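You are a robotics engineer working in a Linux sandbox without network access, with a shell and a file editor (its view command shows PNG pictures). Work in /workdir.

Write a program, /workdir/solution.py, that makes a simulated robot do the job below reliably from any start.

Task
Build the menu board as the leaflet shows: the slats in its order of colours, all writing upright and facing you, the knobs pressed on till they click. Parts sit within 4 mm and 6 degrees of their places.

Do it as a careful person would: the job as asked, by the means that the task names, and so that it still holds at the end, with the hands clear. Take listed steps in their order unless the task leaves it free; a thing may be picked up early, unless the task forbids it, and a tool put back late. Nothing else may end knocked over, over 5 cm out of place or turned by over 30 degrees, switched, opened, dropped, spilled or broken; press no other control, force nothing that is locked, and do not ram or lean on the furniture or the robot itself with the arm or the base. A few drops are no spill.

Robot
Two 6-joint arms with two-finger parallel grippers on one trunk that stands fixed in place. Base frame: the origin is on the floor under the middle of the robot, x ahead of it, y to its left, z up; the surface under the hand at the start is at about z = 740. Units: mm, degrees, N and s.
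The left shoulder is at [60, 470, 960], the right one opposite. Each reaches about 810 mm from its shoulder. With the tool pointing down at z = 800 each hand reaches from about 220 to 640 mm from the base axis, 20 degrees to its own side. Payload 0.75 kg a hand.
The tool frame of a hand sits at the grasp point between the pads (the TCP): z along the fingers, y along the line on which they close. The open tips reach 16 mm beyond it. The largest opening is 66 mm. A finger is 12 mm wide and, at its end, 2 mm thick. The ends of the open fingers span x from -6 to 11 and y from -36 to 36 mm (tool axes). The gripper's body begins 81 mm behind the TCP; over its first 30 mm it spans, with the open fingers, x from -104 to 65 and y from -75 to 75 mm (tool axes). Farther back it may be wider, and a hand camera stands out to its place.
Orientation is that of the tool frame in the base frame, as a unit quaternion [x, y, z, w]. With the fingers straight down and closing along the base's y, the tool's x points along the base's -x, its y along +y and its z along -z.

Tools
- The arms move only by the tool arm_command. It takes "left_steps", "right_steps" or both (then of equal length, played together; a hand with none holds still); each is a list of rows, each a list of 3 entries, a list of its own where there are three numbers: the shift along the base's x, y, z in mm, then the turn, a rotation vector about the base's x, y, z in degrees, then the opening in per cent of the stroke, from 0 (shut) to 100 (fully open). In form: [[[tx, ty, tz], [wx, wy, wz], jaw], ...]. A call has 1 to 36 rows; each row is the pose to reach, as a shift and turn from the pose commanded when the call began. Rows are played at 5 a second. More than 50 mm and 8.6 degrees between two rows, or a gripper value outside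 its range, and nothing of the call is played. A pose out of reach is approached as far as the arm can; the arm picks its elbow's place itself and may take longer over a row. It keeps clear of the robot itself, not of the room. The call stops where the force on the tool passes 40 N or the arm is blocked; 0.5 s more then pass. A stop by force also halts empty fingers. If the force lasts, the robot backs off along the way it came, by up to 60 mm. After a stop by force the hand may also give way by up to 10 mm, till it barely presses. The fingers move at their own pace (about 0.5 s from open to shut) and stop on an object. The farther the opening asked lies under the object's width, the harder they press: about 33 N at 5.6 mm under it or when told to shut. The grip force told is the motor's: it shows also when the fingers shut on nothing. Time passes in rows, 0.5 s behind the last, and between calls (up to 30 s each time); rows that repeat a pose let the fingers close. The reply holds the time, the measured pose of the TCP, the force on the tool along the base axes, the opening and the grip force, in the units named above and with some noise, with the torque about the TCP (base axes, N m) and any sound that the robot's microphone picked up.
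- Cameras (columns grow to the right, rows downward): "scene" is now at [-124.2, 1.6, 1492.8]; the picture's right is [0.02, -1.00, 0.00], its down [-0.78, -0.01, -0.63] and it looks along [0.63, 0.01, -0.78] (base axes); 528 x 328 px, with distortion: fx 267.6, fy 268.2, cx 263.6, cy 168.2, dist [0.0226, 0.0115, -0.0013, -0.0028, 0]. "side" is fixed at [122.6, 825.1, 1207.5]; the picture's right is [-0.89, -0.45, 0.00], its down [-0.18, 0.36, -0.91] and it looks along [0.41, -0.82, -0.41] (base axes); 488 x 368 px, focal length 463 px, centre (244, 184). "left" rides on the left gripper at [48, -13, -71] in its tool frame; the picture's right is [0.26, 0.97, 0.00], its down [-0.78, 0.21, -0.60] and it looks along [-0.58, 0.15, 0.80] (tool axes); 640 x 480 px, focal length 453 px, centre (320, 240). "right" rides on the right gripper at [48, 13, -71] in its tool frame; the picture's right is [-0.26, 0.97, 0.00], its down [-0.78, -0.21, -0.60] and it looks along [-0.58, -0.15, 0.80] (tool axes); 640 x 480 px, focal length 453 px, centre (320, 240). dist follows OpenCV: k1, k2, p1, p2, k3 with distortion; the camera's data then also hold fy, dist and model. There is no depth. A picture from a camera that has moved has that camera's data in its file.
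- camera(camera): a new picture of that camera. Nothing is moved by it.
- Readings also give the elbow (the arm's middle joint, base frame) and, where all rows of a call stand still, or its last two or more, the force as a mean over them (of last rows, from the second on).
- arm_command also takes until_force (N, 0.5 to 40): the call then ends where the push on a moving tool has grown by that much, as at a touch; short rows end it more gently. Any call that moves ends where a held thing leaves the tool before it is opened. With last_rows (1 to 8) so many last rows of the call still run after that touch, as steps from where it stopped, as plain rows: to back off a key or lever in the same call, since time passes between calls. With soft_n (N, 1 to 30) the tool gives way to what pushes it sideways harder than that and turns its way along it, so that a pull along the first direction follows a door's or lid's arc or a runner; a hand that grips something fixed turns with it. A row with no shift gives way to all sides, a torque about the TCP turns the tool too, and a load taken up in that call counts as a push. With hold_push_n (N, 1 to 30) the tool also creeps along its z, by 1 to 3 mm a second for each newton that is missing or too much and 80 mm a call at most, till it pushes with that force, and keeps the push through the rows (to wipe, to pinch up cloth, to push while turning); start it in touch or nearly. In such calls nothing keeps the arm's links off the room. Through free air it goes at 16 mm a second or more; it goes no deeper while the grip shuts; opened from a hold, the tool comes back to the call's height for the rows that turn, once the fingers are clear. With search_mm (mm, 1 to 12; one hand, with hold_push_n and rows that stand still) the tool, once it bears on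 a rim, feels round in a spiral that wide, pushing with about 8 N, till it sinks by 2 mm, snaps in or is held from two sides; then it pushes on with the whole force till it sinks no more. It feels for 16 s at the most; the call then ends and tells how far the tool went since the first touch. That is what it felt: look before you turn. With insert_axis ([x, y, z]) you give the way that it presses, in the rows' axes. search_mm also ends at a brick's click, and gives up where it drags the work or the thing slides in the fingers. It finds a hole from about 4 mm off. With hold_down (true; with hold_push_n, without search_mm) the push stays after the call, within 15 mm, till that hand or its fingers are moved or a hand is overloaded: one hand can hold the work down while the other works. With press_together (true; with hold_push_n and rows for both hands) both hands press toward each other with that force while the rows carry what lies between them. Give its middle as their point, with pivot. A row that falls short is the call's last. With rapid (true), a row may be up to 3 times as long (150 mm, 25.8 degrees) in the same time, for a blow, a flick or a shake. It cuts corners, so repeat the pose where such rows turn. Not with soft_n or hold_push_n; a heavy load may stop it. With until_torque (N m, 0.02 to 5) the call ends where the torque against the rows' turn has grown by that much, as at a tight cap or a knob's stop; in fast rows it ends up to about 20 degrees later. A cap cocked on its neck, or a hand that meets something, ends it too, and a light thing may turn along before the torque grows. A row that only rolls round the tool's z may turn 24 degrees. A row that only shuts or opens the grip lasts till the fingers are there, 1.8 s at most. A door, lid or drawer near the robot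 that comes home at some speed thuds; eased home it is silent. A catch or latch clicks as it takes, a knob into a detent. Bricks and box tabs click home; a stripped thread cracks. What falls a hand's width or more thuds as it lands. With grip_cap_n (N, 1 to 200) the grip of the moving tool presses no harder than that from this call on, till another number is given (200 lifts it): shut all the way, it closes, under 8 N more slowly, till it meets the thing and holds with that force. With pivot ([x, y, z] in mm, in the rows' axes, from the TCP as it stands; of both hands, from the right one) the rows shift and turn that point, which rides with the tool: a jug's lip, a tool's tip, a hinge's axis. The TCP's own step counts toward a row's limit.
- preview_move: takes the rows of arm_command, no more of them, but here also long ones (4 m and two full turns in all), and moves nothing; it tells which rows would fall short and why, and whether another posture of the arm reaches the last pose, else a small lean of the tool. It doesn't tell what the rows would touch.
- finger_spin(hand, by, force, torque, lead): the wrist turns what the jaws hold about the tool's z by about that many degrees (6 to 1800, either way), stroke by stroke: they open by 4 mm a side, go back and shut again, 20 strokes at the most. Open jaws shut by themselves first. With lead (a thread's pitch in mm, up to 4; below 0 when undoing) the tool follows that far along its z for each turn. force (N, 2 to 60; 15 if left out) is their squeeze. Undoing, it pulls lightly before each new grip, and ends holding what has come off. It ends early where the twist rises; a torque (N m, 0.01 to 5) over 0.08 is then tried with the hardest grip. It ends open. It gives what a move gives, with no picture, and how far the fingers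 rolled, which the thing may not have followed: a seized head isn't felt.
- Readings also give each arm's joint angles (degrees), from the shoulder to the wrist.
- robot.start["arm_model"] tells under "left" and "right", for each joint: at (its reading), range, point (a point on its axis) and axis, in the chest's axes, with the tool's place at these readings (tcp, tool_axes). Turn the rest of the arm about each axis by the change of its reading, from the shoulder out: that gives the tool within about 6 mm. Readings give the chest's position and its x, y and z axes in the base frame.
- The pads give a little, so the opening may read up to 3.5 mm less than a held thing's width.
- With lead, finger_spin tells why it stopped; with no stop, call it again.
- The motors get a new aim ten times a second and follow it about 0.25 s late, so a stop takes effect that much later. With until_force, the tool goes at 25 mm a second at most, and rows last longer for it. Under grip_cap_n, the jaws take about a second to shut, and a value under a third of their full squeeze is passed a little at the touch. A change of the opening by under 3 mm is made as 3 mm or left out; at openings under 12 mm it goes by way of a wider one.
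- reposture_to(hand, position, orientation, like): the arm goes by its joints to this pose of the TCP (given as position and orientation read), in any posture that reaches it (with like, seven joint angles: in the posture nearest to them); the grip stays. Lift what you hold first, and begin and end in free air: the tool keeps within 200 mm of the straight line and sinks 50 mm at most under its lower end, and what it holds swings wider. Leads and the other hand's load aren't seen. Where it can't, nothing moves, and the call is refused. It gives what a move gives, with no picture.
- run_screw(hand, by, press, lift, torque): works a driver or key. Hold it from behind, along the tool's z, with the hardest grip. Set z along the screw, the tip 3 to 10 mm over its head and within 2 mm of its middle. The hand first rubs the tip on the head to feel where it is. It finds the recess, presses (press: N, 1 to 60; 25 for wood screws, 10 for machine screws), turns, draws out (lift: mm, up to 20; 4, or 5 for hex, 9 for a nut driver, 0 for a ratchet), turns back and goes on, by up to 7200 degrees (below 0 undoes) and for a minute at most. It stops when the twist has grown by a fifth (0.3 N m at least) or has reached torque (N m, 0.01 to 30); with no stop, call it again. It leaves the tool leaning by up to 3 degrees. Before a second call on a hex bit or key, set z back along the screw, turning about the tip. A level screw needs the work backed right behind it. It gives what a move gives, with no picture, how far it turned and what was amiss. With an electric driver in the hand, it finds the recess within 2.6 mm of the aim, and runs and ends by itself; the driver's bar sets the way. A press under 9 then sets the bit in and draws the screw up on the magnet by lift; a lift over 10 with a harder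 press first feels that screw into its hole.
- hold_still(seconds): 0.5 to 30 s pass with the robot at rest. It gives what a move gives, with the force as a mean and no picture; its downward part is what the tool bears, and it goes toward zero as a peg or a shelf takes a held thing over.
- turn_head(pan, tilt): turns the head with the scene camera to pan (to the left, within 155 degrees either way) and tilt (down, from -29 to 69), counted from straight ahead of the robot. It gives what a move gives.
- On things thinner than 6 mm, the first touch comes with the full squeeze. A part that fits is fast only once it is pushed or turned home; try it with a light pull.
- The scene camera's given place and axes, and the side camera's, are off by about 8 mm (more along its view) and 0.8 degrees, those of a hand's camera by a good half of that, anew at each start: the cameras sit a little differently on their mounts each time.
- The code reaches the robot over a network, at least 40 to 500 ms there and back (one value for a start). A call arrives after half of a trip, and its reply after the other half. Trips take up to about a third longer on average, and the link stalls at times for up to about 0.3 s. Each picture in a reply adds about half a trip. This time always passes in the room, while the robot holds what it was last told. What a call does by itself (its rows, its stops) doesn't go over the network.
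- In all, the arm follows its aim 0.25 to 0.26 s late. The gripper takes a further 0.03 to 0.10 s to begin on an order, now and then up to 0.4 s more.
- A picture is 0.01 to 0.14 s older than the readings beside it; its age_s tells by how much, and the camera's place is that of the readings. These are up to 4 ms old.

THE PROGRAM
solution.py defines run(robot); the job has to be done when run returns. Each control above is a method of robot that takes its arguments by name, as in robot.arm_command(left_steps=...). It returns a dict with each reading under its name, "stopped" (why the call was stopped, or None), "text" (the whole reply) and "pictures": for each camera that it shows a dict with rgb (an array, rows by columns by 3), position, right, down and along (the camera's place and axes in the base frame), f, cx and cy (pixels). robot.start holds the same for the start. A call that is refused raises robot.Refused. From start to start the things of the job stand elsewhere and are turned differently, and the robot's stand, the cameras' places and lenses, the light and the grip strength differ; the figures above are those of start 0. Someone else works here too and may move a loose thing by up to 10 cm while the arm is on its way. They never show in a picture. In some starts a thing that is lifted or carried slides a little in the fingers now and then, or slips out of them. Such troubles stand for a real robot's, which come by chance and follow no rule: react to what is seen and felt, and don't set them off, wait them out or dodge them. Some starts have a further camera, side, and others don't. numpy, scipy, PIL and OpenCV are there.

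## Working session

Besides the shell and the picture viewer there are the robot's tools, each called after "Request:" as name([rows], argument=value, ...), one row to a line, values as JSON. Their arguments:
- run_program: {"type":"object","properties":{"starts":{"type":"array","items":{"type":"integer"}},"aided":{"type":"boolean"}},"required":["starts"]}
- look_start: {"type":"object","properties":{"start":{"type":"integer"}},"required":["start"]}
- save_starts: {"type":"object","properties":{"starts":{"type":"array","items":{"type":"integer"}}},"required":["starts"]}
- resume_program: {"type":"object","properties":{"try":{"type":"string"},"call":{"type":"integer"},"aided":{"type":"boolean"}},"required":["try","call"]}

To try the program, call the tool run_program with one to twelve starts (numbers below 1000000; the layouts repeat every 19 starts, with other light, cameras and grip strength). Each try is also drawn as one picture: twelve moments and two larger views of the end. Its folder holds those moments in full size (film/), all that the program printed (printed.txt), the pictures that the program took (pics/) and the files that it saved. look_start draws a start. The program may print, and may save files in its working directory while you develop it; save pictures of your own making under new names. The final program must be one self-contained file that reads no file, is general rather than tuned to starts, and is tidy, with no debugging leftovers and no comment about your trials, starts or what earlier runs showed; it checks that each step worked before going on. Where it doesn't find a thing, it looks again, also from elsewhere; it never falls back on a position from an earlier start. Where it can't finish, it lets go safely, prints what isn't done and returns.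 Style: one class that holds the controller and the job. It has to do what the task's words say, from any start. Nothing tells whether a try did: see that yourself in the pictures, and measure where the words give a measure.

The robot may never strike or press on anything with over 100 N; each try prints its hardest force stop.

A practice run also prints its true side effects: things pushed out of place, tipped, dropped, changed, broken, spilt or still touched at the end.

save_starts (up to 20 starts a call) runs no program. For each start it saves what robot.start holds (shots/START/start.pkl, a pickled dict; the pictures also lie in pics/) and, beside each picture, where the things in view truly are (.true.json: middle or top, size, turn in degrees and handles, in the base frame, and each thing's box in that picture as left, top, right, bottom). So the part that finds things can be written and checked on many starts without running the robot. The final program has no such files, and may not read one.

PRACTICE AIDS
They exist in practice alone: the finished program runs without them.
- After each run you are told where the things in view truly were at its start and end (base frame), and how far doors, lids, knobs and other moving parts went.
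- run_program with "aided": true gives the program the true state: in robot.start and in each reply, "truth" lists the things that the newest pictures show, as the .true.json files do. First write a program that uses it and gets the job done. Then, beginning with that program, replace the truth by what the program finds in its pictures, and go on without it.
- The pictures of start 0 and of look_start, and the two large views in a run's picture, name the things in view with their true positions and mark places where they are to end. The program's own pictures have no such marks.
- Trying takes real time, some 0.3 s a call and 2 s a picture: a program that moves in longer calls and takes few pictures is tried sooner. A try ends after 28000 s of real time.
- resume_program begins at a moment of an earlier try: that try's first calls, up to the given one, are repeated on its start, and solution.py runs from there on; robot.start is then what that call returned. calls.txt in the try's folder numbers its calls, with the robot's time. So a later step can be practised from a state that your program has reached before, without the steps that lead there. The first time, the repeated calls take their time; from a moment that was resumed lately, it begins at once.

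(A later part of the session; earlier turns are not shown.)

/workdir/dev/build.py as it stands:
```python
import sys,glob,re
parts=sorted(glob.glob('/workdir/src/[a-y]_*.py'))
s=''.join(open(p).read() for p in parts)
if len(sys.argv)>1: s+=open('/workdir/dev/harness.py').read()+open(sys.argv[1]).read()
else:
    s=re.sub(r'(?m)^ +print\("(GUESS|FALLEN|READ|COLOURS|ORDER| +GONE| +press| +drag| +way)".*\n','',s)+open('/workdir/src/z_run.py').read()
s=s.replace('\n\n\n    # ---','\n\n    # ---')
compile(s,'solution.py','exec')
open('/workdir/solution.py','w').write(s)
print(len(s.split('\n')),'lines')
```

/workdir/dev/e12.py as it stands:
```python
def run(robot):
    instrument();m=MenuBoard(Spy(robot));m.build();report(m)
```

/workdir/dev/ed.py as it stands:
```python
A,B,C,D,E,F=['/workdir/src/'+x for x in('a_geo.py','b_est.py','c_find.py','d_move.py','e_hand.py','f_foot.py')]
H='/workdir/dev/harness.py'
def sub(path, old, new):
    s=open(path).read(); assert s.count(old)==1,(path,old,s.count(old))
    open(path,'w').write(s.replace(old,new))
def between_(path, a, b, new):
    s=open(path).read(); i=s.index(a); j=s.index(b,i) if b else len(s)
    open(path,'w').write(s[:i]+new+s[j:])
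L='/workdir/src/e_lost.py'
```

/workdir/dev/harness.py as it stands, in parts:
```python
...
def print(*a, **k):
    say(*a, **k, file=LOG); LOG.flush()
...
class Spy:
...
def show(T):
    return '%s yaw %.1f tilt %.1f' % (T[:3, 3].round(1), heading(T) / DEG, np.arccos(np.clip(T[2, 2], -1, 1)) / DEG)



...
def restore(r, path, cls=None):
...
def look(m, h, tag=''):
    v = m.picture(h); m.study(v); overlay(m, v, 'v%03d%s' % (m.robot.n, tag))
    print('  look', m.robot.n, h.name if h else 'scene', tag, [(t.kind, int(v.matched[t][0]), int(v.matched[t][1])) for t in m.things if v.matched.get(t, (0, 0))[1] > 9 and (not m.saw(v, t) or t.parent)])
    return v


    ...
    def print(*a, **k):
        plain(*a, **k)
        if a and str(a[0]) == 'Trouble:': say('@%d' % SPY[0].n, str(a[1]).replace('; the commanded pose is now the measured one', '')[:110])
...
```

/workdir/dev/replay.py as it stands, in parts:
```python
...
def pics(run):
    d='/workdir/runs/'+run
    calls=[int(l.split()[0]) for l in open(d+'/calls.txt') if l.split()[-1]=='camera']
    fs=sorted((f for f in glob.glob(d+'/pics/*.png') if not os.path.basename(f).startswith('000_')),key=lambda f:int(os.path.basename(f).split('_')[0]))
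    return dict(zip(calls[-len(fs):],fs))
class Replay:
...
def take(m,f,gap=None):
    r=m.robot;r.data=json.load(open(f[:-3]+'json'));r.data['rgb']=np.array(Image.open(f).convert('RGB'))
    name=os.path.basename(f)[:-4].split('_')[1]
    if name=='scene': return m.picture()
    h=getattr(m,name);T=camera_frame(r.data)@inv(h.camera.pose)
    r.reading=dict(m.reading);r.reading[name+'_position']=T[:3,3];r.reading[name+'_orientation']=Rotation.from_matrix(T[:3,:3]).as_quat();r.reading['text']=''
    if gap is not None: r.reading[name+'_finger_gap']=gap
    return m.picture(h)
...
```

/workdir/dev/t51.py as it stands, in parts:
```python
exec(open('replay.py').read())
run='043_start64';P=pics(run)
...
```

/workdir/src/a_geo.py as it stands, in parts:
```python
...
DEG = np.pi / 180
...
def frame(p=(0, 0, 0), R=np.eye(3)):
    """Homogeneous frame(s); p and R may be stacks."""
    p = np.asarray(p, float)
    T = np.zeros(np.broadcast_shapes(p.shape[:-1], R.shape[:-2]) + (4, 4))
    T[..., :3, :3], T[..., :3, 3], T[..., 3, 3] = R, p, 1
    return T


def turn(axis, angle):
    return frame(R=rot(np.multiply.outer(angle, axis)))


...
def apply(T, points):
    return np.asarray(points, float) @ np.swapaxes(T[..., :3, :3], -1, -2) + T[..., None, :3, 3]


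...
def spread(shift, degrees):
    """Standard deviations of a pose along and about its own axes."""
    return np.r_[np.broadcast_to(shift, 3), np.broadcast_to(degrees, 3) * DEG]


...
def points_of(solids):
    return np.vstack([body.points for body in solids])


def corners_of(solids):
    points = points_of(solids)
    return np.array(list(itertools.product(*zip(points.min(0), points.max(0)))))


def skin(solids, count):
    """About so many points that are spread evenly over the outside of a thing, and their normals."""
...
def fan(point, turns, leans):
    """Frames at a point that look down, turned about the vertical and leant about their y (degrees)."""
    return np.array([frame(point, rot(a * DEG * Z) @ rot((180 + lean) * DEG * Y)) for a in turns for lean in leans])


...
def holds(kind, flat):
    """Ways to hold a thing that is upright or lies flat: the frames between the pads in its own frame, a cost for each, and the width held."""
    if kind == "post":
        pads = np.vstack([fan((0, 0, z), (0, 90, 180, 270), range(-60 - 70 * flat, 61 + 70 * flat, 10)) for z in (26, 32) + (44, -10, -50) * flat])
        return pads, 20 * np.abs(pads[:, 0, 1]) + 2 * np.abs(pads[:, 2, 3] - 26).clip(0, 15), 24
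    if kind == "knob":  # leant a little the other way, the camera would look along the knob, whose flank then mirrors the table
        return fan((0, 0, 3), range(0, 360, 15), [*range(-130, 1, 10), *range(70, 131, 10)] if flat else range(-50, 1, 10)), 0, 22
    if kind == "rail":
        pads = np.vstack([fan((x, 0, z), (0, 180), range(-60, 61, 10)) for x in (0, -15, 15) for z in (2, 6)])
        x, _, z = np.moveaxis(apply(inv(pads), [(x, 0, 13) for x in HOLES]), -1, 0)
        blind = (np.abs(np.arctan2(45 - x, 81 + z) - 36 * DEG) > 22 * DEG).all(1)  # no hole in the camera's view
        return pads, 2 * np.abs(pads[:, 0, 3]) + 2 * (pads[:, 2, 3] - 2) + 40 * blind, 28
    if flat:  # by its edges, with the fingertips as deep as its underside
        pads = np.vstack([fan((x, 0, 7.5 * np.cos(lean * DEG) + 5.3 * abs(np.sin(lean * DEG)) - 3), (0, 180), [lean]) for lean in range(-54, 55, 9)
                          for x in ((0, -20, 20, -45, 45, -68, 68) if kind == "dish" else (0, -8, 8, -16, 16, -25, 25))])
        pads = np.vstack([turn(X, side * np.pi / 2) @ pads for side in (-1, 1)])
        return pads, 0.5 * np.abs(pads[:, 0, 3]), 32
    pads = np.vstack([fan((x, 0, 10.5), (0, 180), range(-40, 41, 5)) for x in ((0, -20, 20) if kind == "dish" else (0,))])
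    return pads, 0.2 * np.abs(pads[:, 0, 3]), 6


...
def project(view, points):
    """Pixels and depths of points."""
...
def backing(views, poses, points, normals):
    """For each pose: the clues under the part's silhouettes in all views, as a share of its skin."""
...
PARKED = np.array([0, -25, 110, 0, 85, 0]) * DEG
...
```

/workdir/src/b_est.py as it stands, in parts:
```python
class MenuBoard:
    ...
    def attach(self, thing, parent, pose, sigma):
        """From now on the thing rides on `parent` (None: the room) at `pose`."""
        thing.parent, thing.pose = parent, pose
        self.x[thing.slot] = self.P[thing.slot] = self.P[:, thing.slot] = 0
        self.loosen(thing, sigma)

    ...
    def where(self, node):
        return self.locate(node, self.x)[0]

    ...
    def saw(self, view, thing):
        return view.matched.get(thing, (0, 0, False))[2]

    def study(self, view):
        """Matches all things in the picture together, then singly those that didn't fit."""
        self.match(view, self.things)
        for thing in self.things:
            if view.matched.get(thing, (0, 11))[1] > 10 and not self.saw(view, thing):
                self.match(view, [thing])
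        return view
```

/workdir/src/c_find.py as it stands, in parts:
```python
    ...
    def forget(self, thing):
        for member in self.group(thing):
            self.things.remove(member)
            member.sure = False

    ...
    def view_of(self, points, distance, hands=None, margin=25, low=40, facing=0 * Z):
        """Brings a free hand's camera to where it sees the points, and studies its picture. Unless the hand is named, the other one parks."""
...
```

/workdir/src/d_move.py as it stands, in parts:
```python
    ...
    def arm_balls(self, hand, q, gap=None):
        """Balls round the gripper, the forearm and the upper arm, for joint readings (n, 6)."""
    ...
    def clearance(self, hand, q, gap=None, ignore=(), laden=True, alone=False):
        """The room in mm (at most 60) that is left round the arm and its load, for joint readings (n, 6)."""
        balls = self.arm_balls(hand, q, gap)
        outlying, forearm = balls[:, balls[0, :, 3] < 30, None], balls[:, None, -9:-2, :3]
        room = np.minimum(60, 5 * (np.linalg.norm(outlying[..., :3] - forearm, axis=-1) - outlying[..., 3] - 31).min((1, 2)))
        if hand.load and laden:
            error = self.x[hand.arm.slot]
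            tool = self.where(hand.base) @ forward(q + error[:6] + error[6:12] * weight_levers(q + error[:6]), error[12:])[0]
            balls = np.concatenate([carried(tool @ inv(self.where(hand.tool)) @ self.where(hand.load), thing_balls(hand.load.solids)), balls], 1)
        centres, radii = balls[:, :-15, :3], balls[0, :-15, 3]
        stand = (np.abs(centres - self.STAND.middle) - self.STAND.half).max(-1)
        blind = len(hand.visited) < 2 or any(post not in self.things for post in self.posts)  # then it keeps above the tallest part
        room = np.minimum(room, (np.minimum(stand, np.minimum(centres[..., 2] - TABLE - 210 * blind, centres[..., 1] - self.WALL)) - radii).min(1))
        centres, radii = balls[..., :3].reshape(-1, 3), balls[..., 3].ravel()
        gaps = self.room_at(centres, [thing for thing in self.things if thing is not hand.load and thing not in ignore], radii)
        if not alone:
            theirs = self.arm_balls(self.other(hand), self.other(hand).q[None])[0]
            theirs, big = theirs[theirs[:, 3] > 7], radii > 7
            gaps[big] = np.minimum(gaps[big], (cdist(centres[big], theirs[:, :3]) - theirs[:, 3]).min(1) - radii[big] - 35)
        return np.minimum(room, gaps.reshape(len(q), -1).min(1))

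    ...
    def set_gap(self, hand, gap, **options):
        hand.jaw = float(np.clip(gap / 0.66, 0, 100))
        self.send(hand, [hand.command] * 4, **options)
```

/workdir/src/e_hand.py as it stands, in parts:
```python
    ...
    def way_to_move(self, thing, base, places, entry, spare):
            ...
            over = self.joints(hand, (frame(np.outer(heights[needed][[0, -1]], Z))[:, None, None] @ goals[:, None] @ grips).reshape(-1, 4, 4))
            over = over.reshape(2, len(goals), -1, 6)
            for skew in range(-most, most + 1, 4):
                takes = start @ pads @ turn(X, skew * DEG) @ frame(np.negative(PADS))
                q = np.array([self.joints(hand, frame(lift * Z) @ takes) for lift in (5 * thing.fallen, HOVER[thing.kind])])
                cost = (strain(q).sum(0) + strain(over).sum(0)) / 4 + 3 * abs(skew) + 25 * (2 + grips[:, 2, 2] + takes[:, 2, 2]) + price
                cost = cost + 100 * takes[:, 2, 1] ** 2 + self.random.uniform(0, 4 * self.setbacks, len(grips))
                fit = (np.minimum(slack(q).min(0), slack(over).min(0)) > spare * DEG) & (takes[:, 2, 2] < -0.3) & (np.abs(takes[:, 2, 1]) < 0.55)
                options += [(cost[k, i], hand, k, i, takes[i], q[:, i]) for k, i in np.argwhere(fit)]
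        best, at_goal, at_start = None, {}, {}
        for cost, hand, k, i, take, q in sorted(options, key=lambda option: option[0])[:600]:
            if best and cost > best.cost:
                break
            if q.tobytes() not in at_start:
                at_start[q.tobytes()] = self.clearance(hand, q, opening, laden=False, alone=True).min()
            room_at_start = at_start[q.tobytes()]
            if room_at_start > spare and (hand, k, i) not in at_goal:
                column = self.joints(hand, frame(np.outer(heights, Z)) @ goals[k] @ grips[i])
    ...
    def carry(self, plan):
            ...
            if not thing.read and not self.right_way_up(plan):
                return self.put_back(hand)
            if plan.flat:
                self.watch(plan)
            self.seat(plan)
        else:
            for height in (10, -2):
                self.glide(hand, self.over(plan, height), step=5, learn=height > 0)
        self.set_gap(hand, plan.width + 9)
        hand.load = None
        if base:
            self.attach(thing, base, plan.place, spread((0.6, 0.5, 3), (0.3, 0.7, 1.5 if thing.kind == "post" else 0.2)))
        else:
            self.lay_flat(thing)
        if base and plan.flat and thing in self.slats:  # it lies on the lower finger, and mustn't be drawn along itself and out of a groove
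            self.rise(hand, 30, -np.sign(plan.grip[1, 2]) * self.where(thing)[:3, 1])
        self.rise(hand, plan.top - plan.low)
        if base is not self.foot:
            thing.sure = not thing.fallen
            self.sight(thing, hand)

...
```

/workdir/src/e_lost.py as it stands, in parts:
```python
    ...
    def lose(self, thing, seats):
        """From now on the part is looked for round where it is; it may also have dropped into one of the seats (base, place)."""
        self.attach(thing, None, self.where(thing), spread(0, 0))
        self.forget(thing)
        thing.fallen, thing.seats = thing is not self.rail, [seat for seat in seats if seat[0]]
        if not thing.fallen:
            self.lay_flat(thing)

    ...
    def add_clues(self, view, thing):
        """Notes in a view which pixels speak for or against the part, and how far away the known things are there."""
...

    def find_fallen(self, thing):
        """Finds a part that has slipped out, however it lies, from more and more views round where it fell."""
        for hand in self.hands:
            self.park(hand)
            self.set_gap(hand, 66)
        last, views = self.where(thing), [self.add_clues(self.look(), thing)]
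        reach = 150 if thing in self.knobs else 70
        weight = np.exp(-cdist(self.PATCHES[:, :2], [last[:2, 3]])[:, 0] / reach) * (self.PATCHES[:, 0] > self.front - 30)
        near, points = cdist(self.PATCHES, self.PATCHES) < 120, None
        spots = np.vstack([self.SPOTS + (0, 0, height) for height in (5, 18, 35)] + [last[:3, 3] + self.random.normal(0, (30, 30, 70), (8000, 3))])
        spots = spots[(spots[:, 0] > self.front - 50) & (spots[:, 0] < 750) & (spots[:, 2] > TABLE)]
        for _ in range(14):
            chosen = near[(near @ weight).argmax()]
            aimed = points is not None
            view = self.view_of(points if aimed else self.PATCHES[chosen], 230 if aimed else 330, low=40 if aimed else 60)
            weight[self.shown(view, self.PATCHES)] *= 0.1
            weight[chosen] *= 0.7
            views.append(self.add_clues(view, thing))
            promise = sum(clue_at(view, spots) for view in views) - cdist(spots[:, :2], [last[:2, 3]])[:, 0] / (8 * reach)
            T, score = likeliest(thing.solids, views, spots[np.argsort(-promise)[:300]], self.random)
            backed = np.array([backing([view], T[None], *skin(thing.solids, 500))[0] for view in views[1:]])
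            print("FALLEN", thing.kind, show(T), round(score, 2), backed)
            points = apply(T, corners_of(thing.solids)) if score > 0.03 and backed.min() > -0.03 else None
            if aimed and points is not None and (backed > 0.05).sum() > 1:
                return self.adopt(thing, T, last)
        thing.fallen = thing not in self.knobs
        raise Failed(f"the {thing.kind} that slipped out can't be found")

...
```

```bash
cd /workdir; cat > dev/ov.py <<'E'
import cv2,numpy as np,glob,sys
run,a,b=sys.argv[1],int(sys.argv[2]),int(sys.argv[3])
fs=[f for f in sorted(glob.glob('/workdir/runs/%s/v[0-9]*.jpg'%run)) if a<=int(f[-8:-4])<=b][:9]
ims=[]
for f in fs:
    im=cv2.resize(cv2.imread(f),(600,450));cv2.putText(im,f[-9:],(5,18),0,.6,(0,255,255),2);ims.append(im)
ims+=[np.zeros_like(ims[0])]*(-len(ims)%3)
cv2.imwrite(sys.argv[4],np.vstack([np.hstack(ims[i:i+3]) for i in range(0,len(ims),3)]))
E
python3 dev/ov.py 044_start67 276 296 /tmp/a.png; python3 dev/ov.py 044_start68 428 462 /tmp/b.png; sed -n '/FIT dish call 410/,/RECOVER call 462/p' runs/044_start68/log.txt | cut -c1-200; grep -h "leant\|rammed\|knock" runs/0[34]*/log.txt | cut -c1-150
```

```text
FIT dish call 410 t 687 left cost 73 low 42 grip [-26.3  14.    0. ] yaw -126.0 tilt 90.0
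    look 423 left !foot:13/32
READ dish [0.91  nan 0.27  nan]
    look 439 right !dish:11/19
      inch left dish at [-0.07  0.31  8.61] want [ 0.05 -0.2  -2.2 ] got [ 0.29 -0.52 -0.88] dcmd [-0.01  0.24 -0.03  0.02 -0.26  0.2 ] dq [-0.03  0.21 -0.25 -0.02 -0.01  0.47] lag [-0.31 -0.53 -1.06 
      inch left dish at [ 0.22 -0.2   7.73] want [-0.14  0.13 -2.2 ] got [-0.06  0.11 -2.99] dcmd [ 0.01  0.14  0.93  0.14 -0.07  0.31] dq [ 0.01  0.28  0.06  0.03 -0.06  0.26] lag [-0.3  -0.51 -0.84 
      inch left dish at [ 0.15 -0.09  4.73] want [-0.1   0.06 -2.2 ] got [-0.58  0.   -2.46] dcmd [ 0.    0.21  0.03  0.04 -0.04  0.24] dq [-0.03  0.12  0.17  0.15 -0.08  0.11] lag [-0.3  -0.65  0.03 
      inch left dish at [-0.43 -0.09  2.28] want [ 0.28  0.06 -2.2 ] got [ 0.62 -0.51 -0.91] dcmd [ 0.02  0.3  -0.93  0.02 -0.02  0.14] dq [-0.    0.11 -0.05 -0.04 -0.17  0.38] lag [-0.27 -0.57 -0.11 
      inch left dish at [ 0.19 -0.6   1.37] want [-0.13  0.39 -2.2 ] got [-0.37 -0.   -2.56] dcmd [ 0.03  0.27 -0.1   0.07  0.26  0.18] dq [-0.02  0.19  0.05  0.14 -0.07  0.06] lag [-0.25 -0.37 -0.99 
      inch left dish at [-0.18 -0.6  -1.19] want [ 0.12  0.39 -2.2 ] got [-0.18  0.24 -3.66] dcmd [ 0.04  0.33 -0.22  0.06  0.08  0.12] dq [-0.01  0.78 -0.8   0.06  0.33  0.02] lag [-0.2  -0.3  -1.14 
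   feel 446 True steps 6 [0. 0.] [ 0.35 -0.41 -4.84] [-7.2, 2.9, 2.5]
    look 450 right !dish:8/20
   est [448.2  58.  850.7] yaw -90.4 tilt 0.1 true [445.  57. 818.] yaw -91 tilt 0 | foot [447.8  18.6 755.7] yaw -90.4 tilt 0.1 true [444.  17. 755.] yaw -91 tilt 0
    look 459 left !dish:0/70
    look 462 left !dish:4/38 !dish:5/34 !dish:0/87
Trouble: the dish isn't where it should be
RECOVER call 462
   [795 hold_still] the right upper arm leant on something, up to 4 N
   [797 arm_command] the right upper arm leant on something, up to 4 N
```

View /tmp/a.png

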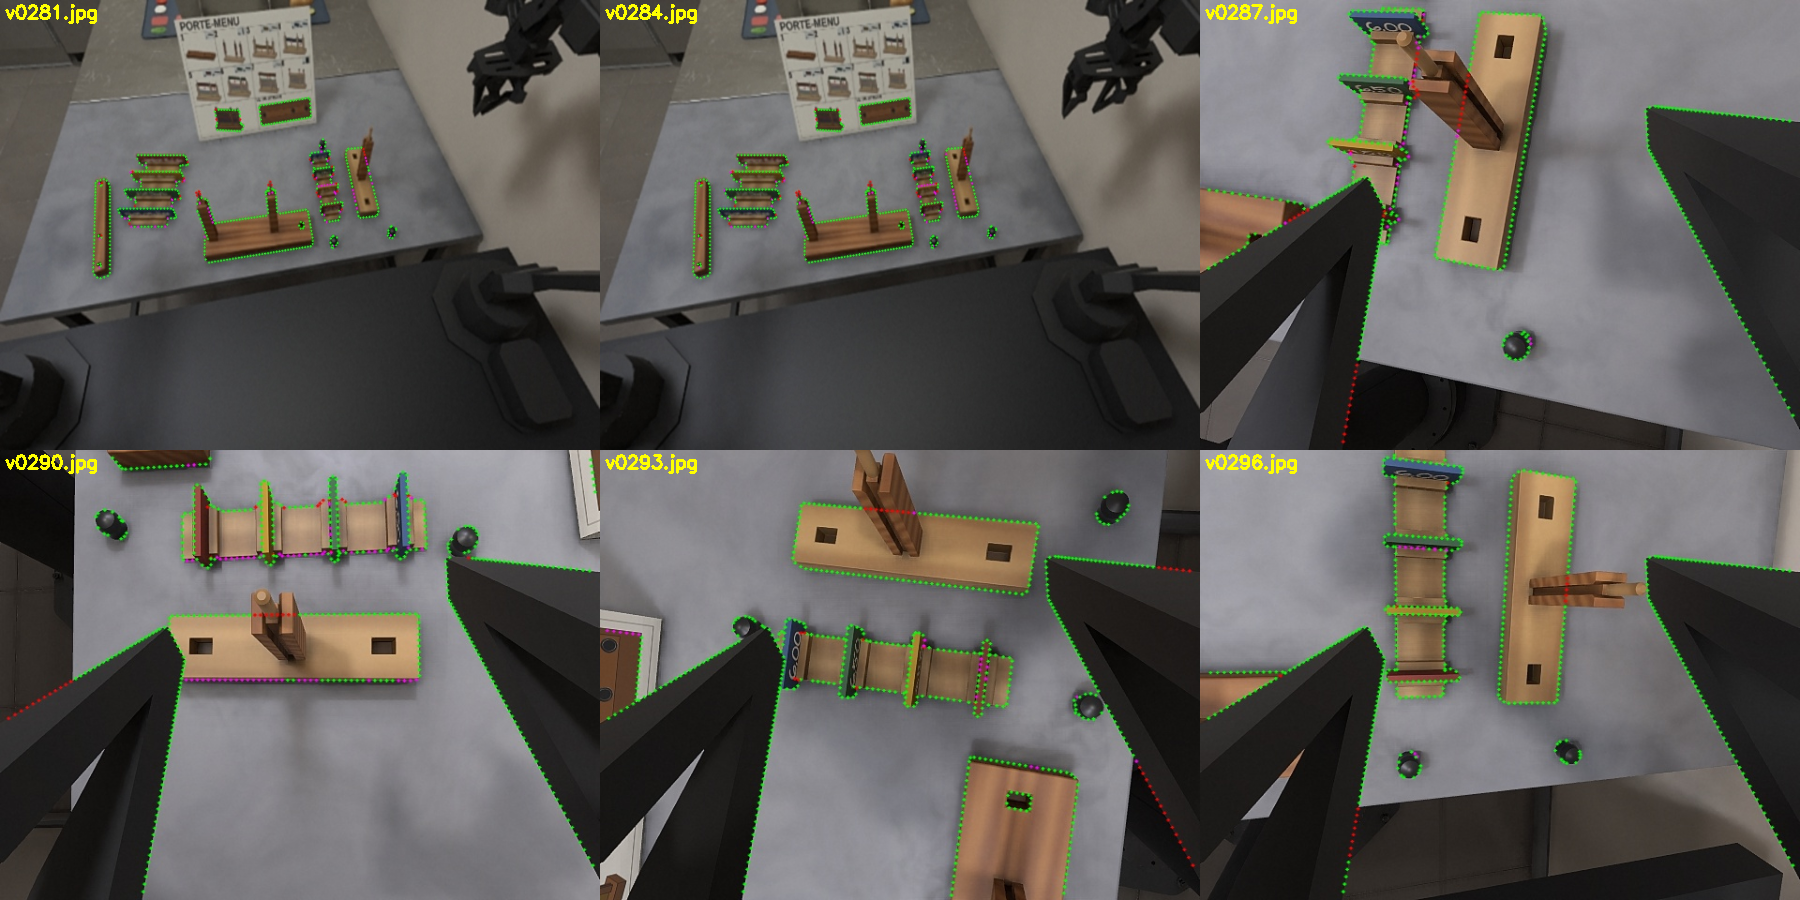

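View /tmp/b.png

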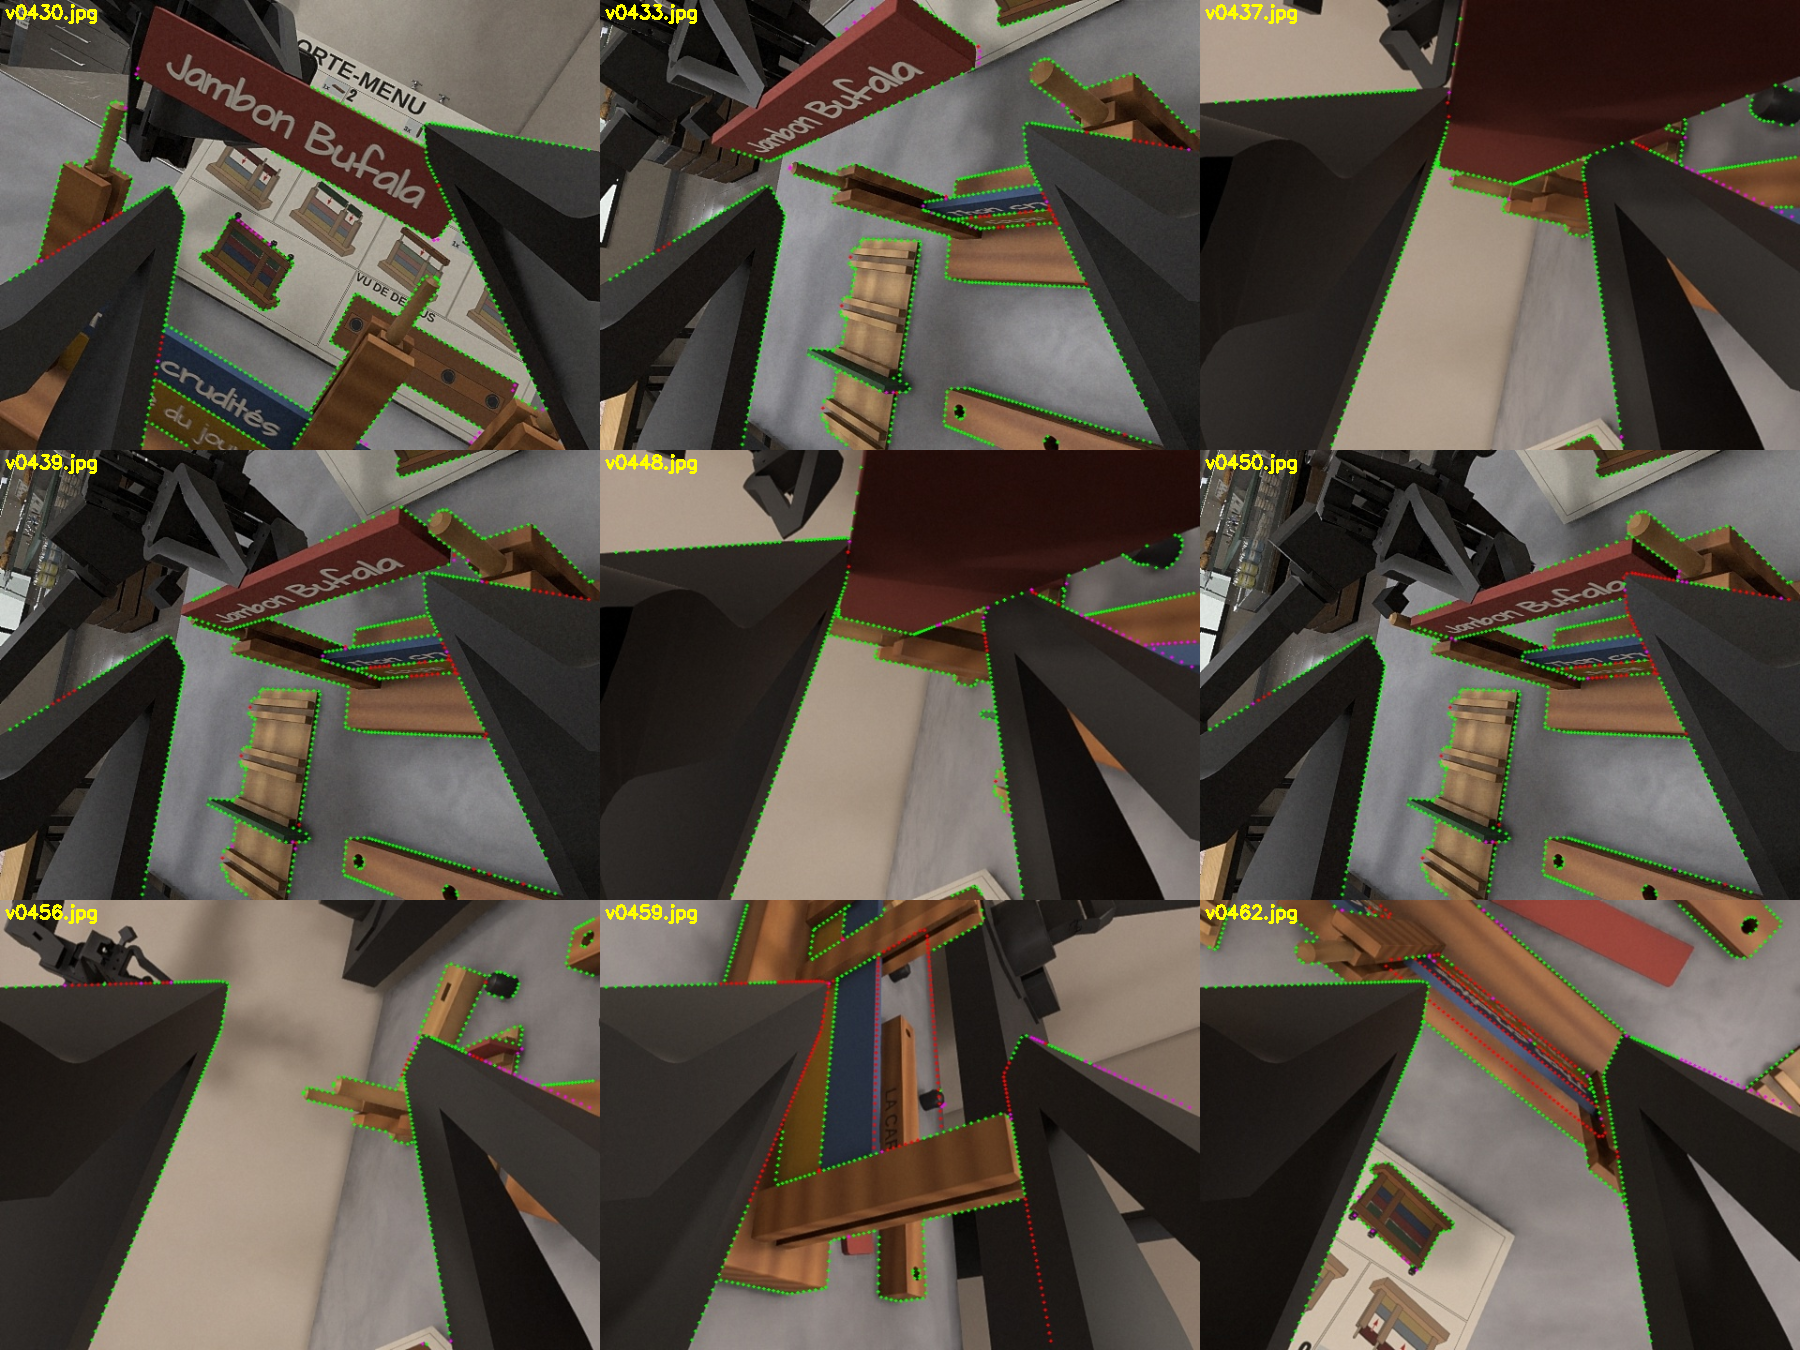

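```bash
cd /workdir/dev; cat > t52.py <<'E'
exec(open('replay.py').read())
run='044_start67';P=pics(run)
m=restore(Replay(),run+'/ck_0275r.pkl');h=m.right;t=h.load;h.load=None;m.lose(t,[h.plan.home,(h.plan.base,h.plan.place)])
seat=m.where(t.seats[0][0])@t.seats[0][1];print('seat',show(seat));m.left.q=PARKED.copy();m.right.q=PARKED.copy();views=[];ims=[]
for c,p in P.items():
    if 284<=c<=296:
        v=take(m,p,66);m.study(v);m.add_clues(v,t);views.append(v);seat=m.where(t.seats[0][0])@t.seats[0][1]
        print(c,backing([v],seat[None],*skin(t.solids,500)),show(seat))
        im=np.uint8((v.clues+1)*127)[...,None].repeat(3,2)
        for q in project(v,apply(seat,points_of(t.solids)))[0]: cv2.circle(im,tuple(int(x) for x in q),1,(0,0,255),-1)
        ims.append(cv2.resize(im,(533,400)))
save=np.vstack([np.hstack(ims[:3]),np.hstack(ims[3:5]+[ims[0]*0])]);cv2.imwrite('/tmp/a.png',save)
run='044_start70';P=pics(run);m=restore(Replay(),run+'/ck_0778r.pkl')
for c,p in P.items():
    if 785<=c<=834 and 'scene' not in p:
        v=take(m,p,66);h=v.hand;b=m.arm_balls(h,h.q[None])[0];print(c,h.name,(h.q/DEG).round(),'elbow',b[-9,:3].round(),'wrist',b[-1,:3].round())
E
python3 t52.py; awk '$1>=790 && $1<=800' ../runs/044_start70/calls.txt
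```

```text
seat [ 496.2 -314.3  839.4] yaw -91.4 tilt 0.1
284 [0.02] [ 495.6 -316.4  839.4] yaw -93.3 tilt 0.1
287 [0.07] [ 495.6 -314.2  839.4] yaw -91.5 tilt 0.1
290 [0.02] [ 495.5 -314.1  839.4] yaw -91.5 tilt 0.1
293 [0.06] [ 495.3 -313.9  839.4] yaw -91.5 tilt 0.1
296 [0.06] [ 495.3 -313.9  839.4] yaw -91.5 tilt 0.1
789 left [-23.  -2. 146. -94.  47. -33.] elbow [ 110.  457. 1264.] wrist [ 276.  386. 1023.]
792 left [-16.  52.  50. -52.  98. -28.] elbow [ 328.  402. 1100.] wrist [ 612.  322. 1041.]
796 right [ 32. -46. 148.  41.  38.  99.] elbow [ -90. -563. 1216.] wrist [ 156. -401. 1149.]
800 left [ 53.  -5. 145. -43.  84.  -5.] elbow [  86.  504. 1266.] wrist [ 200.  660. 1034.]
803 left [ -6.  -6. 112. -52.  67. -96.] elbow [  94.  473. 1266.] wrist [ 383.  444. 1184.]
806 left [ -46.    1.   93.   -6.   48. -167.] elbow [ 111.  430. 1261.] wrist [ 323.  217. 1245.]
810 left [-69.   3. 106.  48.  54. 110.] elbow [  93.  405. 1258.] wrist [ 198.  139. 1162.]
813 left [-71.   8. 134. 113.  34.  37.] elbow [ 100.  380. 1250.] wrist [ 163.  202. 1015.]
816 left [-49.  26.  84.  47.  98.  36.] elbow [ 189.  338. 1206.] wrist [ 380.  127. 1106.]
820 right [  37.  -10.  110.    2.   43. -159.] elbow [  61. -462. 1270.] wrist [ 294. -277. 1216.]
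824 left [ -5.  20. 104. -58.  79. -21.] elbow [ 222.  463. 1224.] wrist [ 473.  443. 1057.]
827 left [ 10.  43.  60. -45. 114. -65.] elbow [ 309.  519. 1141.] wrist [ 599.  571. 1079.]
831 right [ 10. -24. 108.   5. 108.  -7.] elbow [  -9. -481. 1263.] wrist [ 286. -421. 1291.]
834 right [  5.  16. 106.  67.  79.  30.] elbow [ 198. -454. 1234.] wrist [ 451. -429. 1071.]
790 1314.3 s arm_command
791 1315.5 s hold_still
792 1315.8 s camera
793 1321.8 s arm_command
794 1328.1 s arm_command
795 1329.4 s hold_still
796 1329.7 s camera
797 1337.0 s arm_command
798 1343.5 s arm_command
799 1344.8 s hold_still
800 1345.1 s camera
```

View /tmp/a.png

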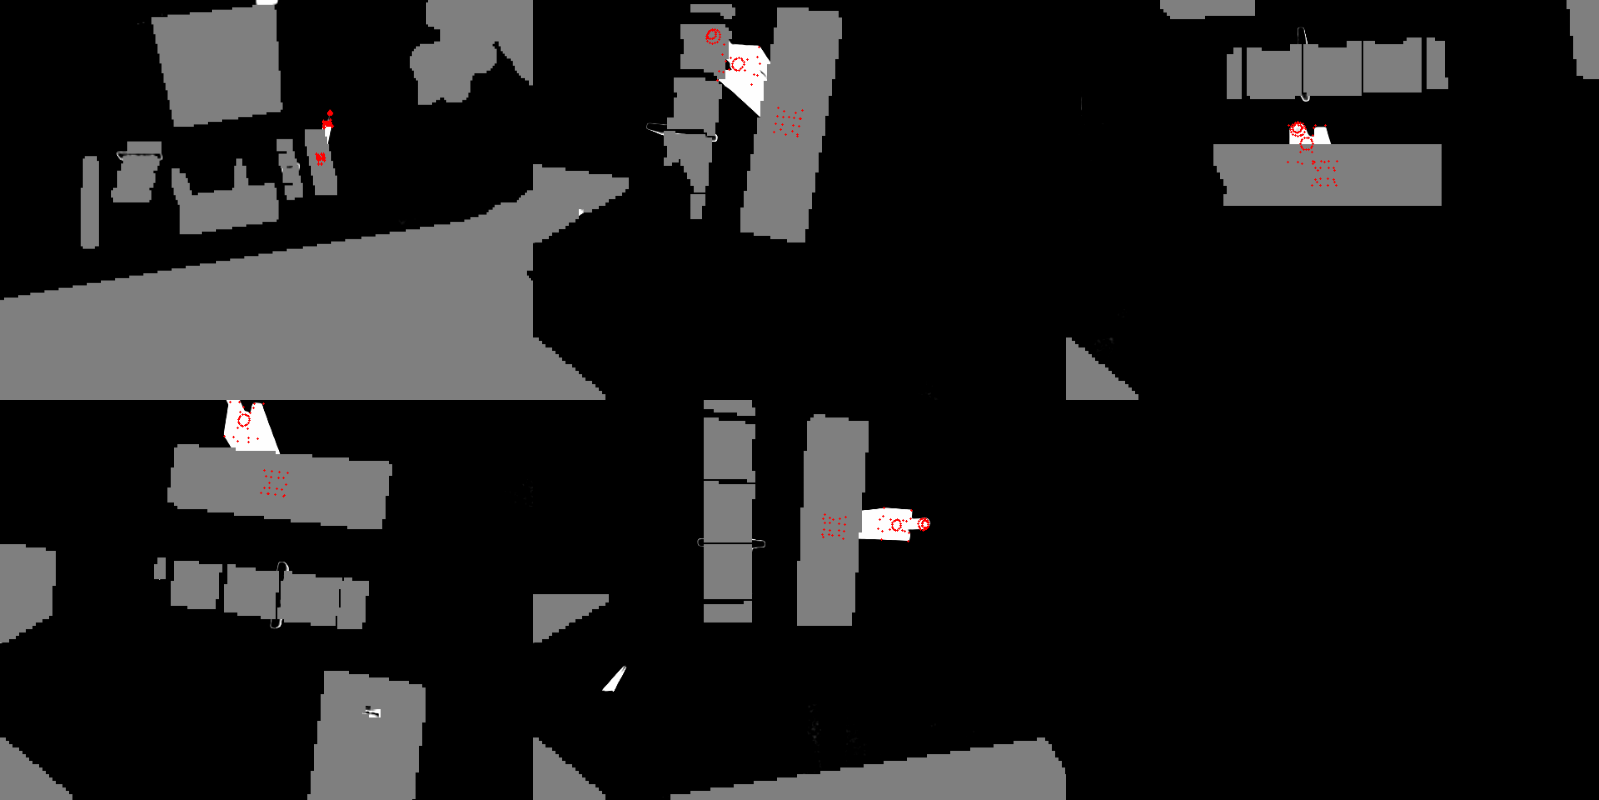

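```bash
cd /workdir; python3 - <<'E'
exec(open('/workdir/dev/ed.py').read())
sub(D,"""        centres, radii = balls[..., :3].reshape(-1, 3), balls[..., 3].ravel()
""","""        room = np.minimum(room, balls[:, -15:-9, 1].min(1) - self.WALL - 80)  # the upper arm is crooked
        centres, radii = balls[..., :3].reshape(-1, 3), balls[..., 3].ravel()
""")
sub(L,"""        last, views = self.where(thing), [self.add_clues(self.look(), thing)]
""","""        if thing in self.posts and any(self.stands_in(thing, *seat) for seat in thing.seats):
            return
        last, views = self.where(thing), [self.add_clues(self.look(), thing)]
""")
sub(L,"""    def find_fallen(self, thing):""","""    def stands_in(self, post, base, place):
        \"\"\"Tells by its outline whether a post has dropped into a hole, as little of its colour shows against the wood there.\"\"\"
        last = self.where(post)
        self.things.append(post)
        self.attach(post, base, place, spread((1, 1, 0.2), 1))
        post.fallen = not self.saw(self.view_of(apply(self.where(post), corners_of(post.solids)), 250, low=25), post)
        if post.fallen:
            self.attach(post, None, last, spread(0, 0))
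            self.forget(post)
        return not post.fallen

    def find_fallen(self, thing):""")
sub(E,"""        self.set_gap(hand, plan.width + 9)
        hand.load = None
""","""        edgewise = base and plan.flat and thing in self.slats  # it would seesaw on the lower finger, or be drawn out of a groove by it
        self.set_gap(hand, plan.width + (2.5 if edgewise else 9))
        hand.load = None
""")
sub(E,"""        if base and plan.flat and thing in self.slats:  # it lies on the lower finger, and mustn't be drawn along itself and out of a groove
""","""        if edgewise:
""")
sub(A,"""        pads = np.vstack([fan((x, 0, 7.5 * np.cos(lean * DEG) + 5.3 * abs(np.sin(lean * DEG)) - 3), (0, 180), [lean]) for lean in range(-54, 55, 9)
                          for x in ((0, -20, 20, -45, 45, -68, 68) if kind == "dish" else (0, -8, 8, -16, 16, -25, 25))])
        pads = np.vstack([turn(X, side * np.pi / 2) @ pads for side in (-1, 1)])
        return pads, 0.5 * np.abs(pads[:, 0, 3]), 32
""","""        places = (0, -10, 10, -20, 20, -45, 45, -68, 68) if kind == "dish" else (0, -7, 7, -14, 14, -25, 25)
        pads = np.vstack([turn(X, side * np.pi / 2) @ fan((x, 0, 0), (0, 180), range(-54, 55, 9)) for side in (-1, 1) for x in places])
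        back = 7.5 + (5.3 * np.abs(pads[:, 0, 2]) - 3) / np.abs(pads[:, 1, 2])
        return pads @ frame(-np.outer(back, Z)), 1.5 * np.abs(pads[:, 0, 3]), 32
""")
sub(E,"""                options += [(cost[k, i], hand, k, i, takes[i], q[:, i]) for k, i in np.argwhere(fit)]
""","""                fit &= price < (35 if base and slat else np.inf)  # held far from its middle, a slat tips when it is let go
                options += [(cost[k, i], hand, k, i, takes[i], q[:, i]) for k, i in np.argwhere(fit)]
""")
E
python3 dev/build.py dev/e12.py; cd dev;  (timeout 500 python3 t50.py 1 40 dish price > /tmp/t50a.txt 2>&1 &) ; timeout 500 python3 t50.py 3 40 dish price > /tmp/t50b.txt 2>&1; sleep 10; grep -v "direct [lr]" /tmp/t50a.txt;  grep -v 'direct [lr]' /tmp/t50b.txt; ls ../runs/044_start68/ck_0[34]*
```

```text
2230 lines
start58/ck_0309.pkl price 4 [ 369. -188.] yaw -5 up [-0. -1.  0.] room 4 rake [-69.55  18.63   0.  ] 3s
start58/ck_0459.pkl price 8 [ 328. -147.] yaw -66 up [-0.  1.  0.] room 5 rake [-67.88 -67.88   0.  ] 3s
start61/ck_0418.pkl dish 5 [441.  94.] yaw -91 up [-0. -1.  0.] room 7 rake [40.  0.  0.] 2s
start66/ck_0376.pkl price 6 [ 446. -151.] yaw -107 up [0. 1. 0.] room 11 carry right cost 49 low 9 [ 24.  45.  83. -19.  54. -66.] 2s
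start51/ck_0331.pkl price 6 [491. -48.] yaw -136 up [-0.  1.  0.] room 25 rake [20.78 12.    0.  ] 4s
start52/ck_0334.pkl dish 7 [494. 164.] yaw -53 up [-0.  1. -0.] room 1 rake [56.  0.  0.] 19s
start56/ck_0576.pkl price 8 [ 304. -193.] yaw -6 up [ 0. -1.  0.] room 18 carry right cost 47 low 9 [  25.   41.   97.   61.   37. -107.] 2s
start64/ck_0285.pkl dish 3 [451. 188.] yaw -49 up [0. 1. 0.] room 0 carry left cost 100 low 9 [-37.  61.  49. -11.  66.  59.] 2s
start51/ck_0477.pkl price 10 [483. -56.] yaw -41 up [-0.  1.  0.] room 18 rake [41.57 24.    0.  ] 2s
start64/ck_0435.pkl dish 7 [525. 212.] yaw -22 up [ 0.  1. -0.] room 6 carry left cost 32 low 9 [-32.  58.  54. -12.  65.  68.] 1s
start64/ck_0321.pkl price 4 [ 477. -126.] yaw -78 up [0. 1. 0.] room 4 rake [28.28 28.28  0.  ] 25s
start58/ck_0531.pkl price 10 [ 468. -147.] yaw -111 up [ 0. -1.  0.] room 3 rake [41.57 24.    0.  ] 3s
start61/ck_0530.pkl price 8 [ 407. -151.] yaw -171 up [0. 1. 0.] room 4 rake [-85.   -22.78   0.  ] 2s
start52/ck_0263.pkl dish 5 [371. 165.] yaw -155 up [0. 1. 0.] room 7 rake [-30.91  -8.28   0.  ] 32s
start52/ck_0299.pkl price 6 [ 552. -102.] yaw -69 up [0. 1. 0.] room 15 rake [-16.97 -16.97   0.  ] 1s
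start51/ck_0477.pkl price 10 [497. -56.] yaw -44 up [-0. -1.  0.] room 23 rake [41.57 24.    0.  ] 1s
start52/ck_0447.pkl price 10 [ 513. -131.] yaw -91 up [-0.  1.  0.] room 17 rake [24.  0.  0.] 22s
start54/ck_0401.pkl dish 7 [452. 144.] yaw -84 up [-0.  1. -0.] room 2 carry left cost 99 low 9 [ -30.   55.   60.  -13.   63. -104.] 2s
start64/ck_0435.pkl dish 7 [528. 218.] yaw -32 up [-0.  1.  0.] room 0 carry left cost 32 low 9 [-36.  59.  52.  -3.  69.  54.] 1s
start51/ck_0331.pkl price 6 [465. -23.] yaw -91 up [-0. -1.  0.] room 19 rake [32.  0.  0.] 2s
start52/ck_0191.pkl dish 3 [446. 215.] yaw -163 up [ 0.  1. -0.] room 1 NONE pick=True 63s
start56/ck_0615.pkl dish 9 [427. 124.] yaw -67 up [0. 1. 0.] room 4 carry left cost 99 low 9 [ -41.   57.   58.   -3.   58. -155.] 2s
start60/ck_0374.pkl dish 7 [529. 260.] yaw -162 up [ 0.  1. -0.] room 11 carry left cost 32 low 9 [ -28.   54.   63.   -9.   61. -118.] 2s
start58/ck_0459.pkl price 8 [ 397. -180.] yaw -171 up [ 0.  1. -0.] room 0 rake [-146.82  -39.34    0.  ] 2s
start56/ck_0542.pkl dish 7 [433. 117.] yaw -75 up [0. 1. 0.] room 12 carry left cost 54 low 9 [ -46.   65.   40.    9.   82. -141.] 2s
start52/ck_0447.pkl price 10 [ 354. -162.] yaw -83 up [-0.  1.  0.] room 17 rake [-56.   0.   0.] 13s
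start60/ck_0267.pkl price 4 [ 342. -108.] yaw -87 up [-0.  1.  0.] room 19 rake [-28.28  28.28   0.  ] 3s
start60/ck_0267.pkl price 4 [ 342. -134.] yaw -98 up [-0.  1.  0.] room 0 rake [-28.   48.5   0. ] 2s
[(('dish', 'NONE pick=True'), 1), (('dish', 'carry'), 5), (('dish', 'direct'), 15), (('price', 'direct'), 12), (('price', 'rake'), 7)]
../runs/044_start68/ck_0302.pkl
../runs/044_start68/ck_0307.pkl
../runs/044_start68/ck_0339.pkl
../runs/044_start68/ck_0341.pkl
../runs/044_start68/ck_0375.pkl
../runs/044_start68/ck_0377.pkl
../runs/044_start68/ck_0393r.pkl
../runs/044_start68/ck_0409.pkl
../runs/044_start68/ck_0454.pkl
../runs/044_start68/ck_0462r.pkl
../runs/044_start68/ck_0469.pkl
../runs/044_start68/ck_0477r.pkl
../runs/044_start68/ck_0485.pkl
../runs/044_start68/ck_0493r.pkl
```

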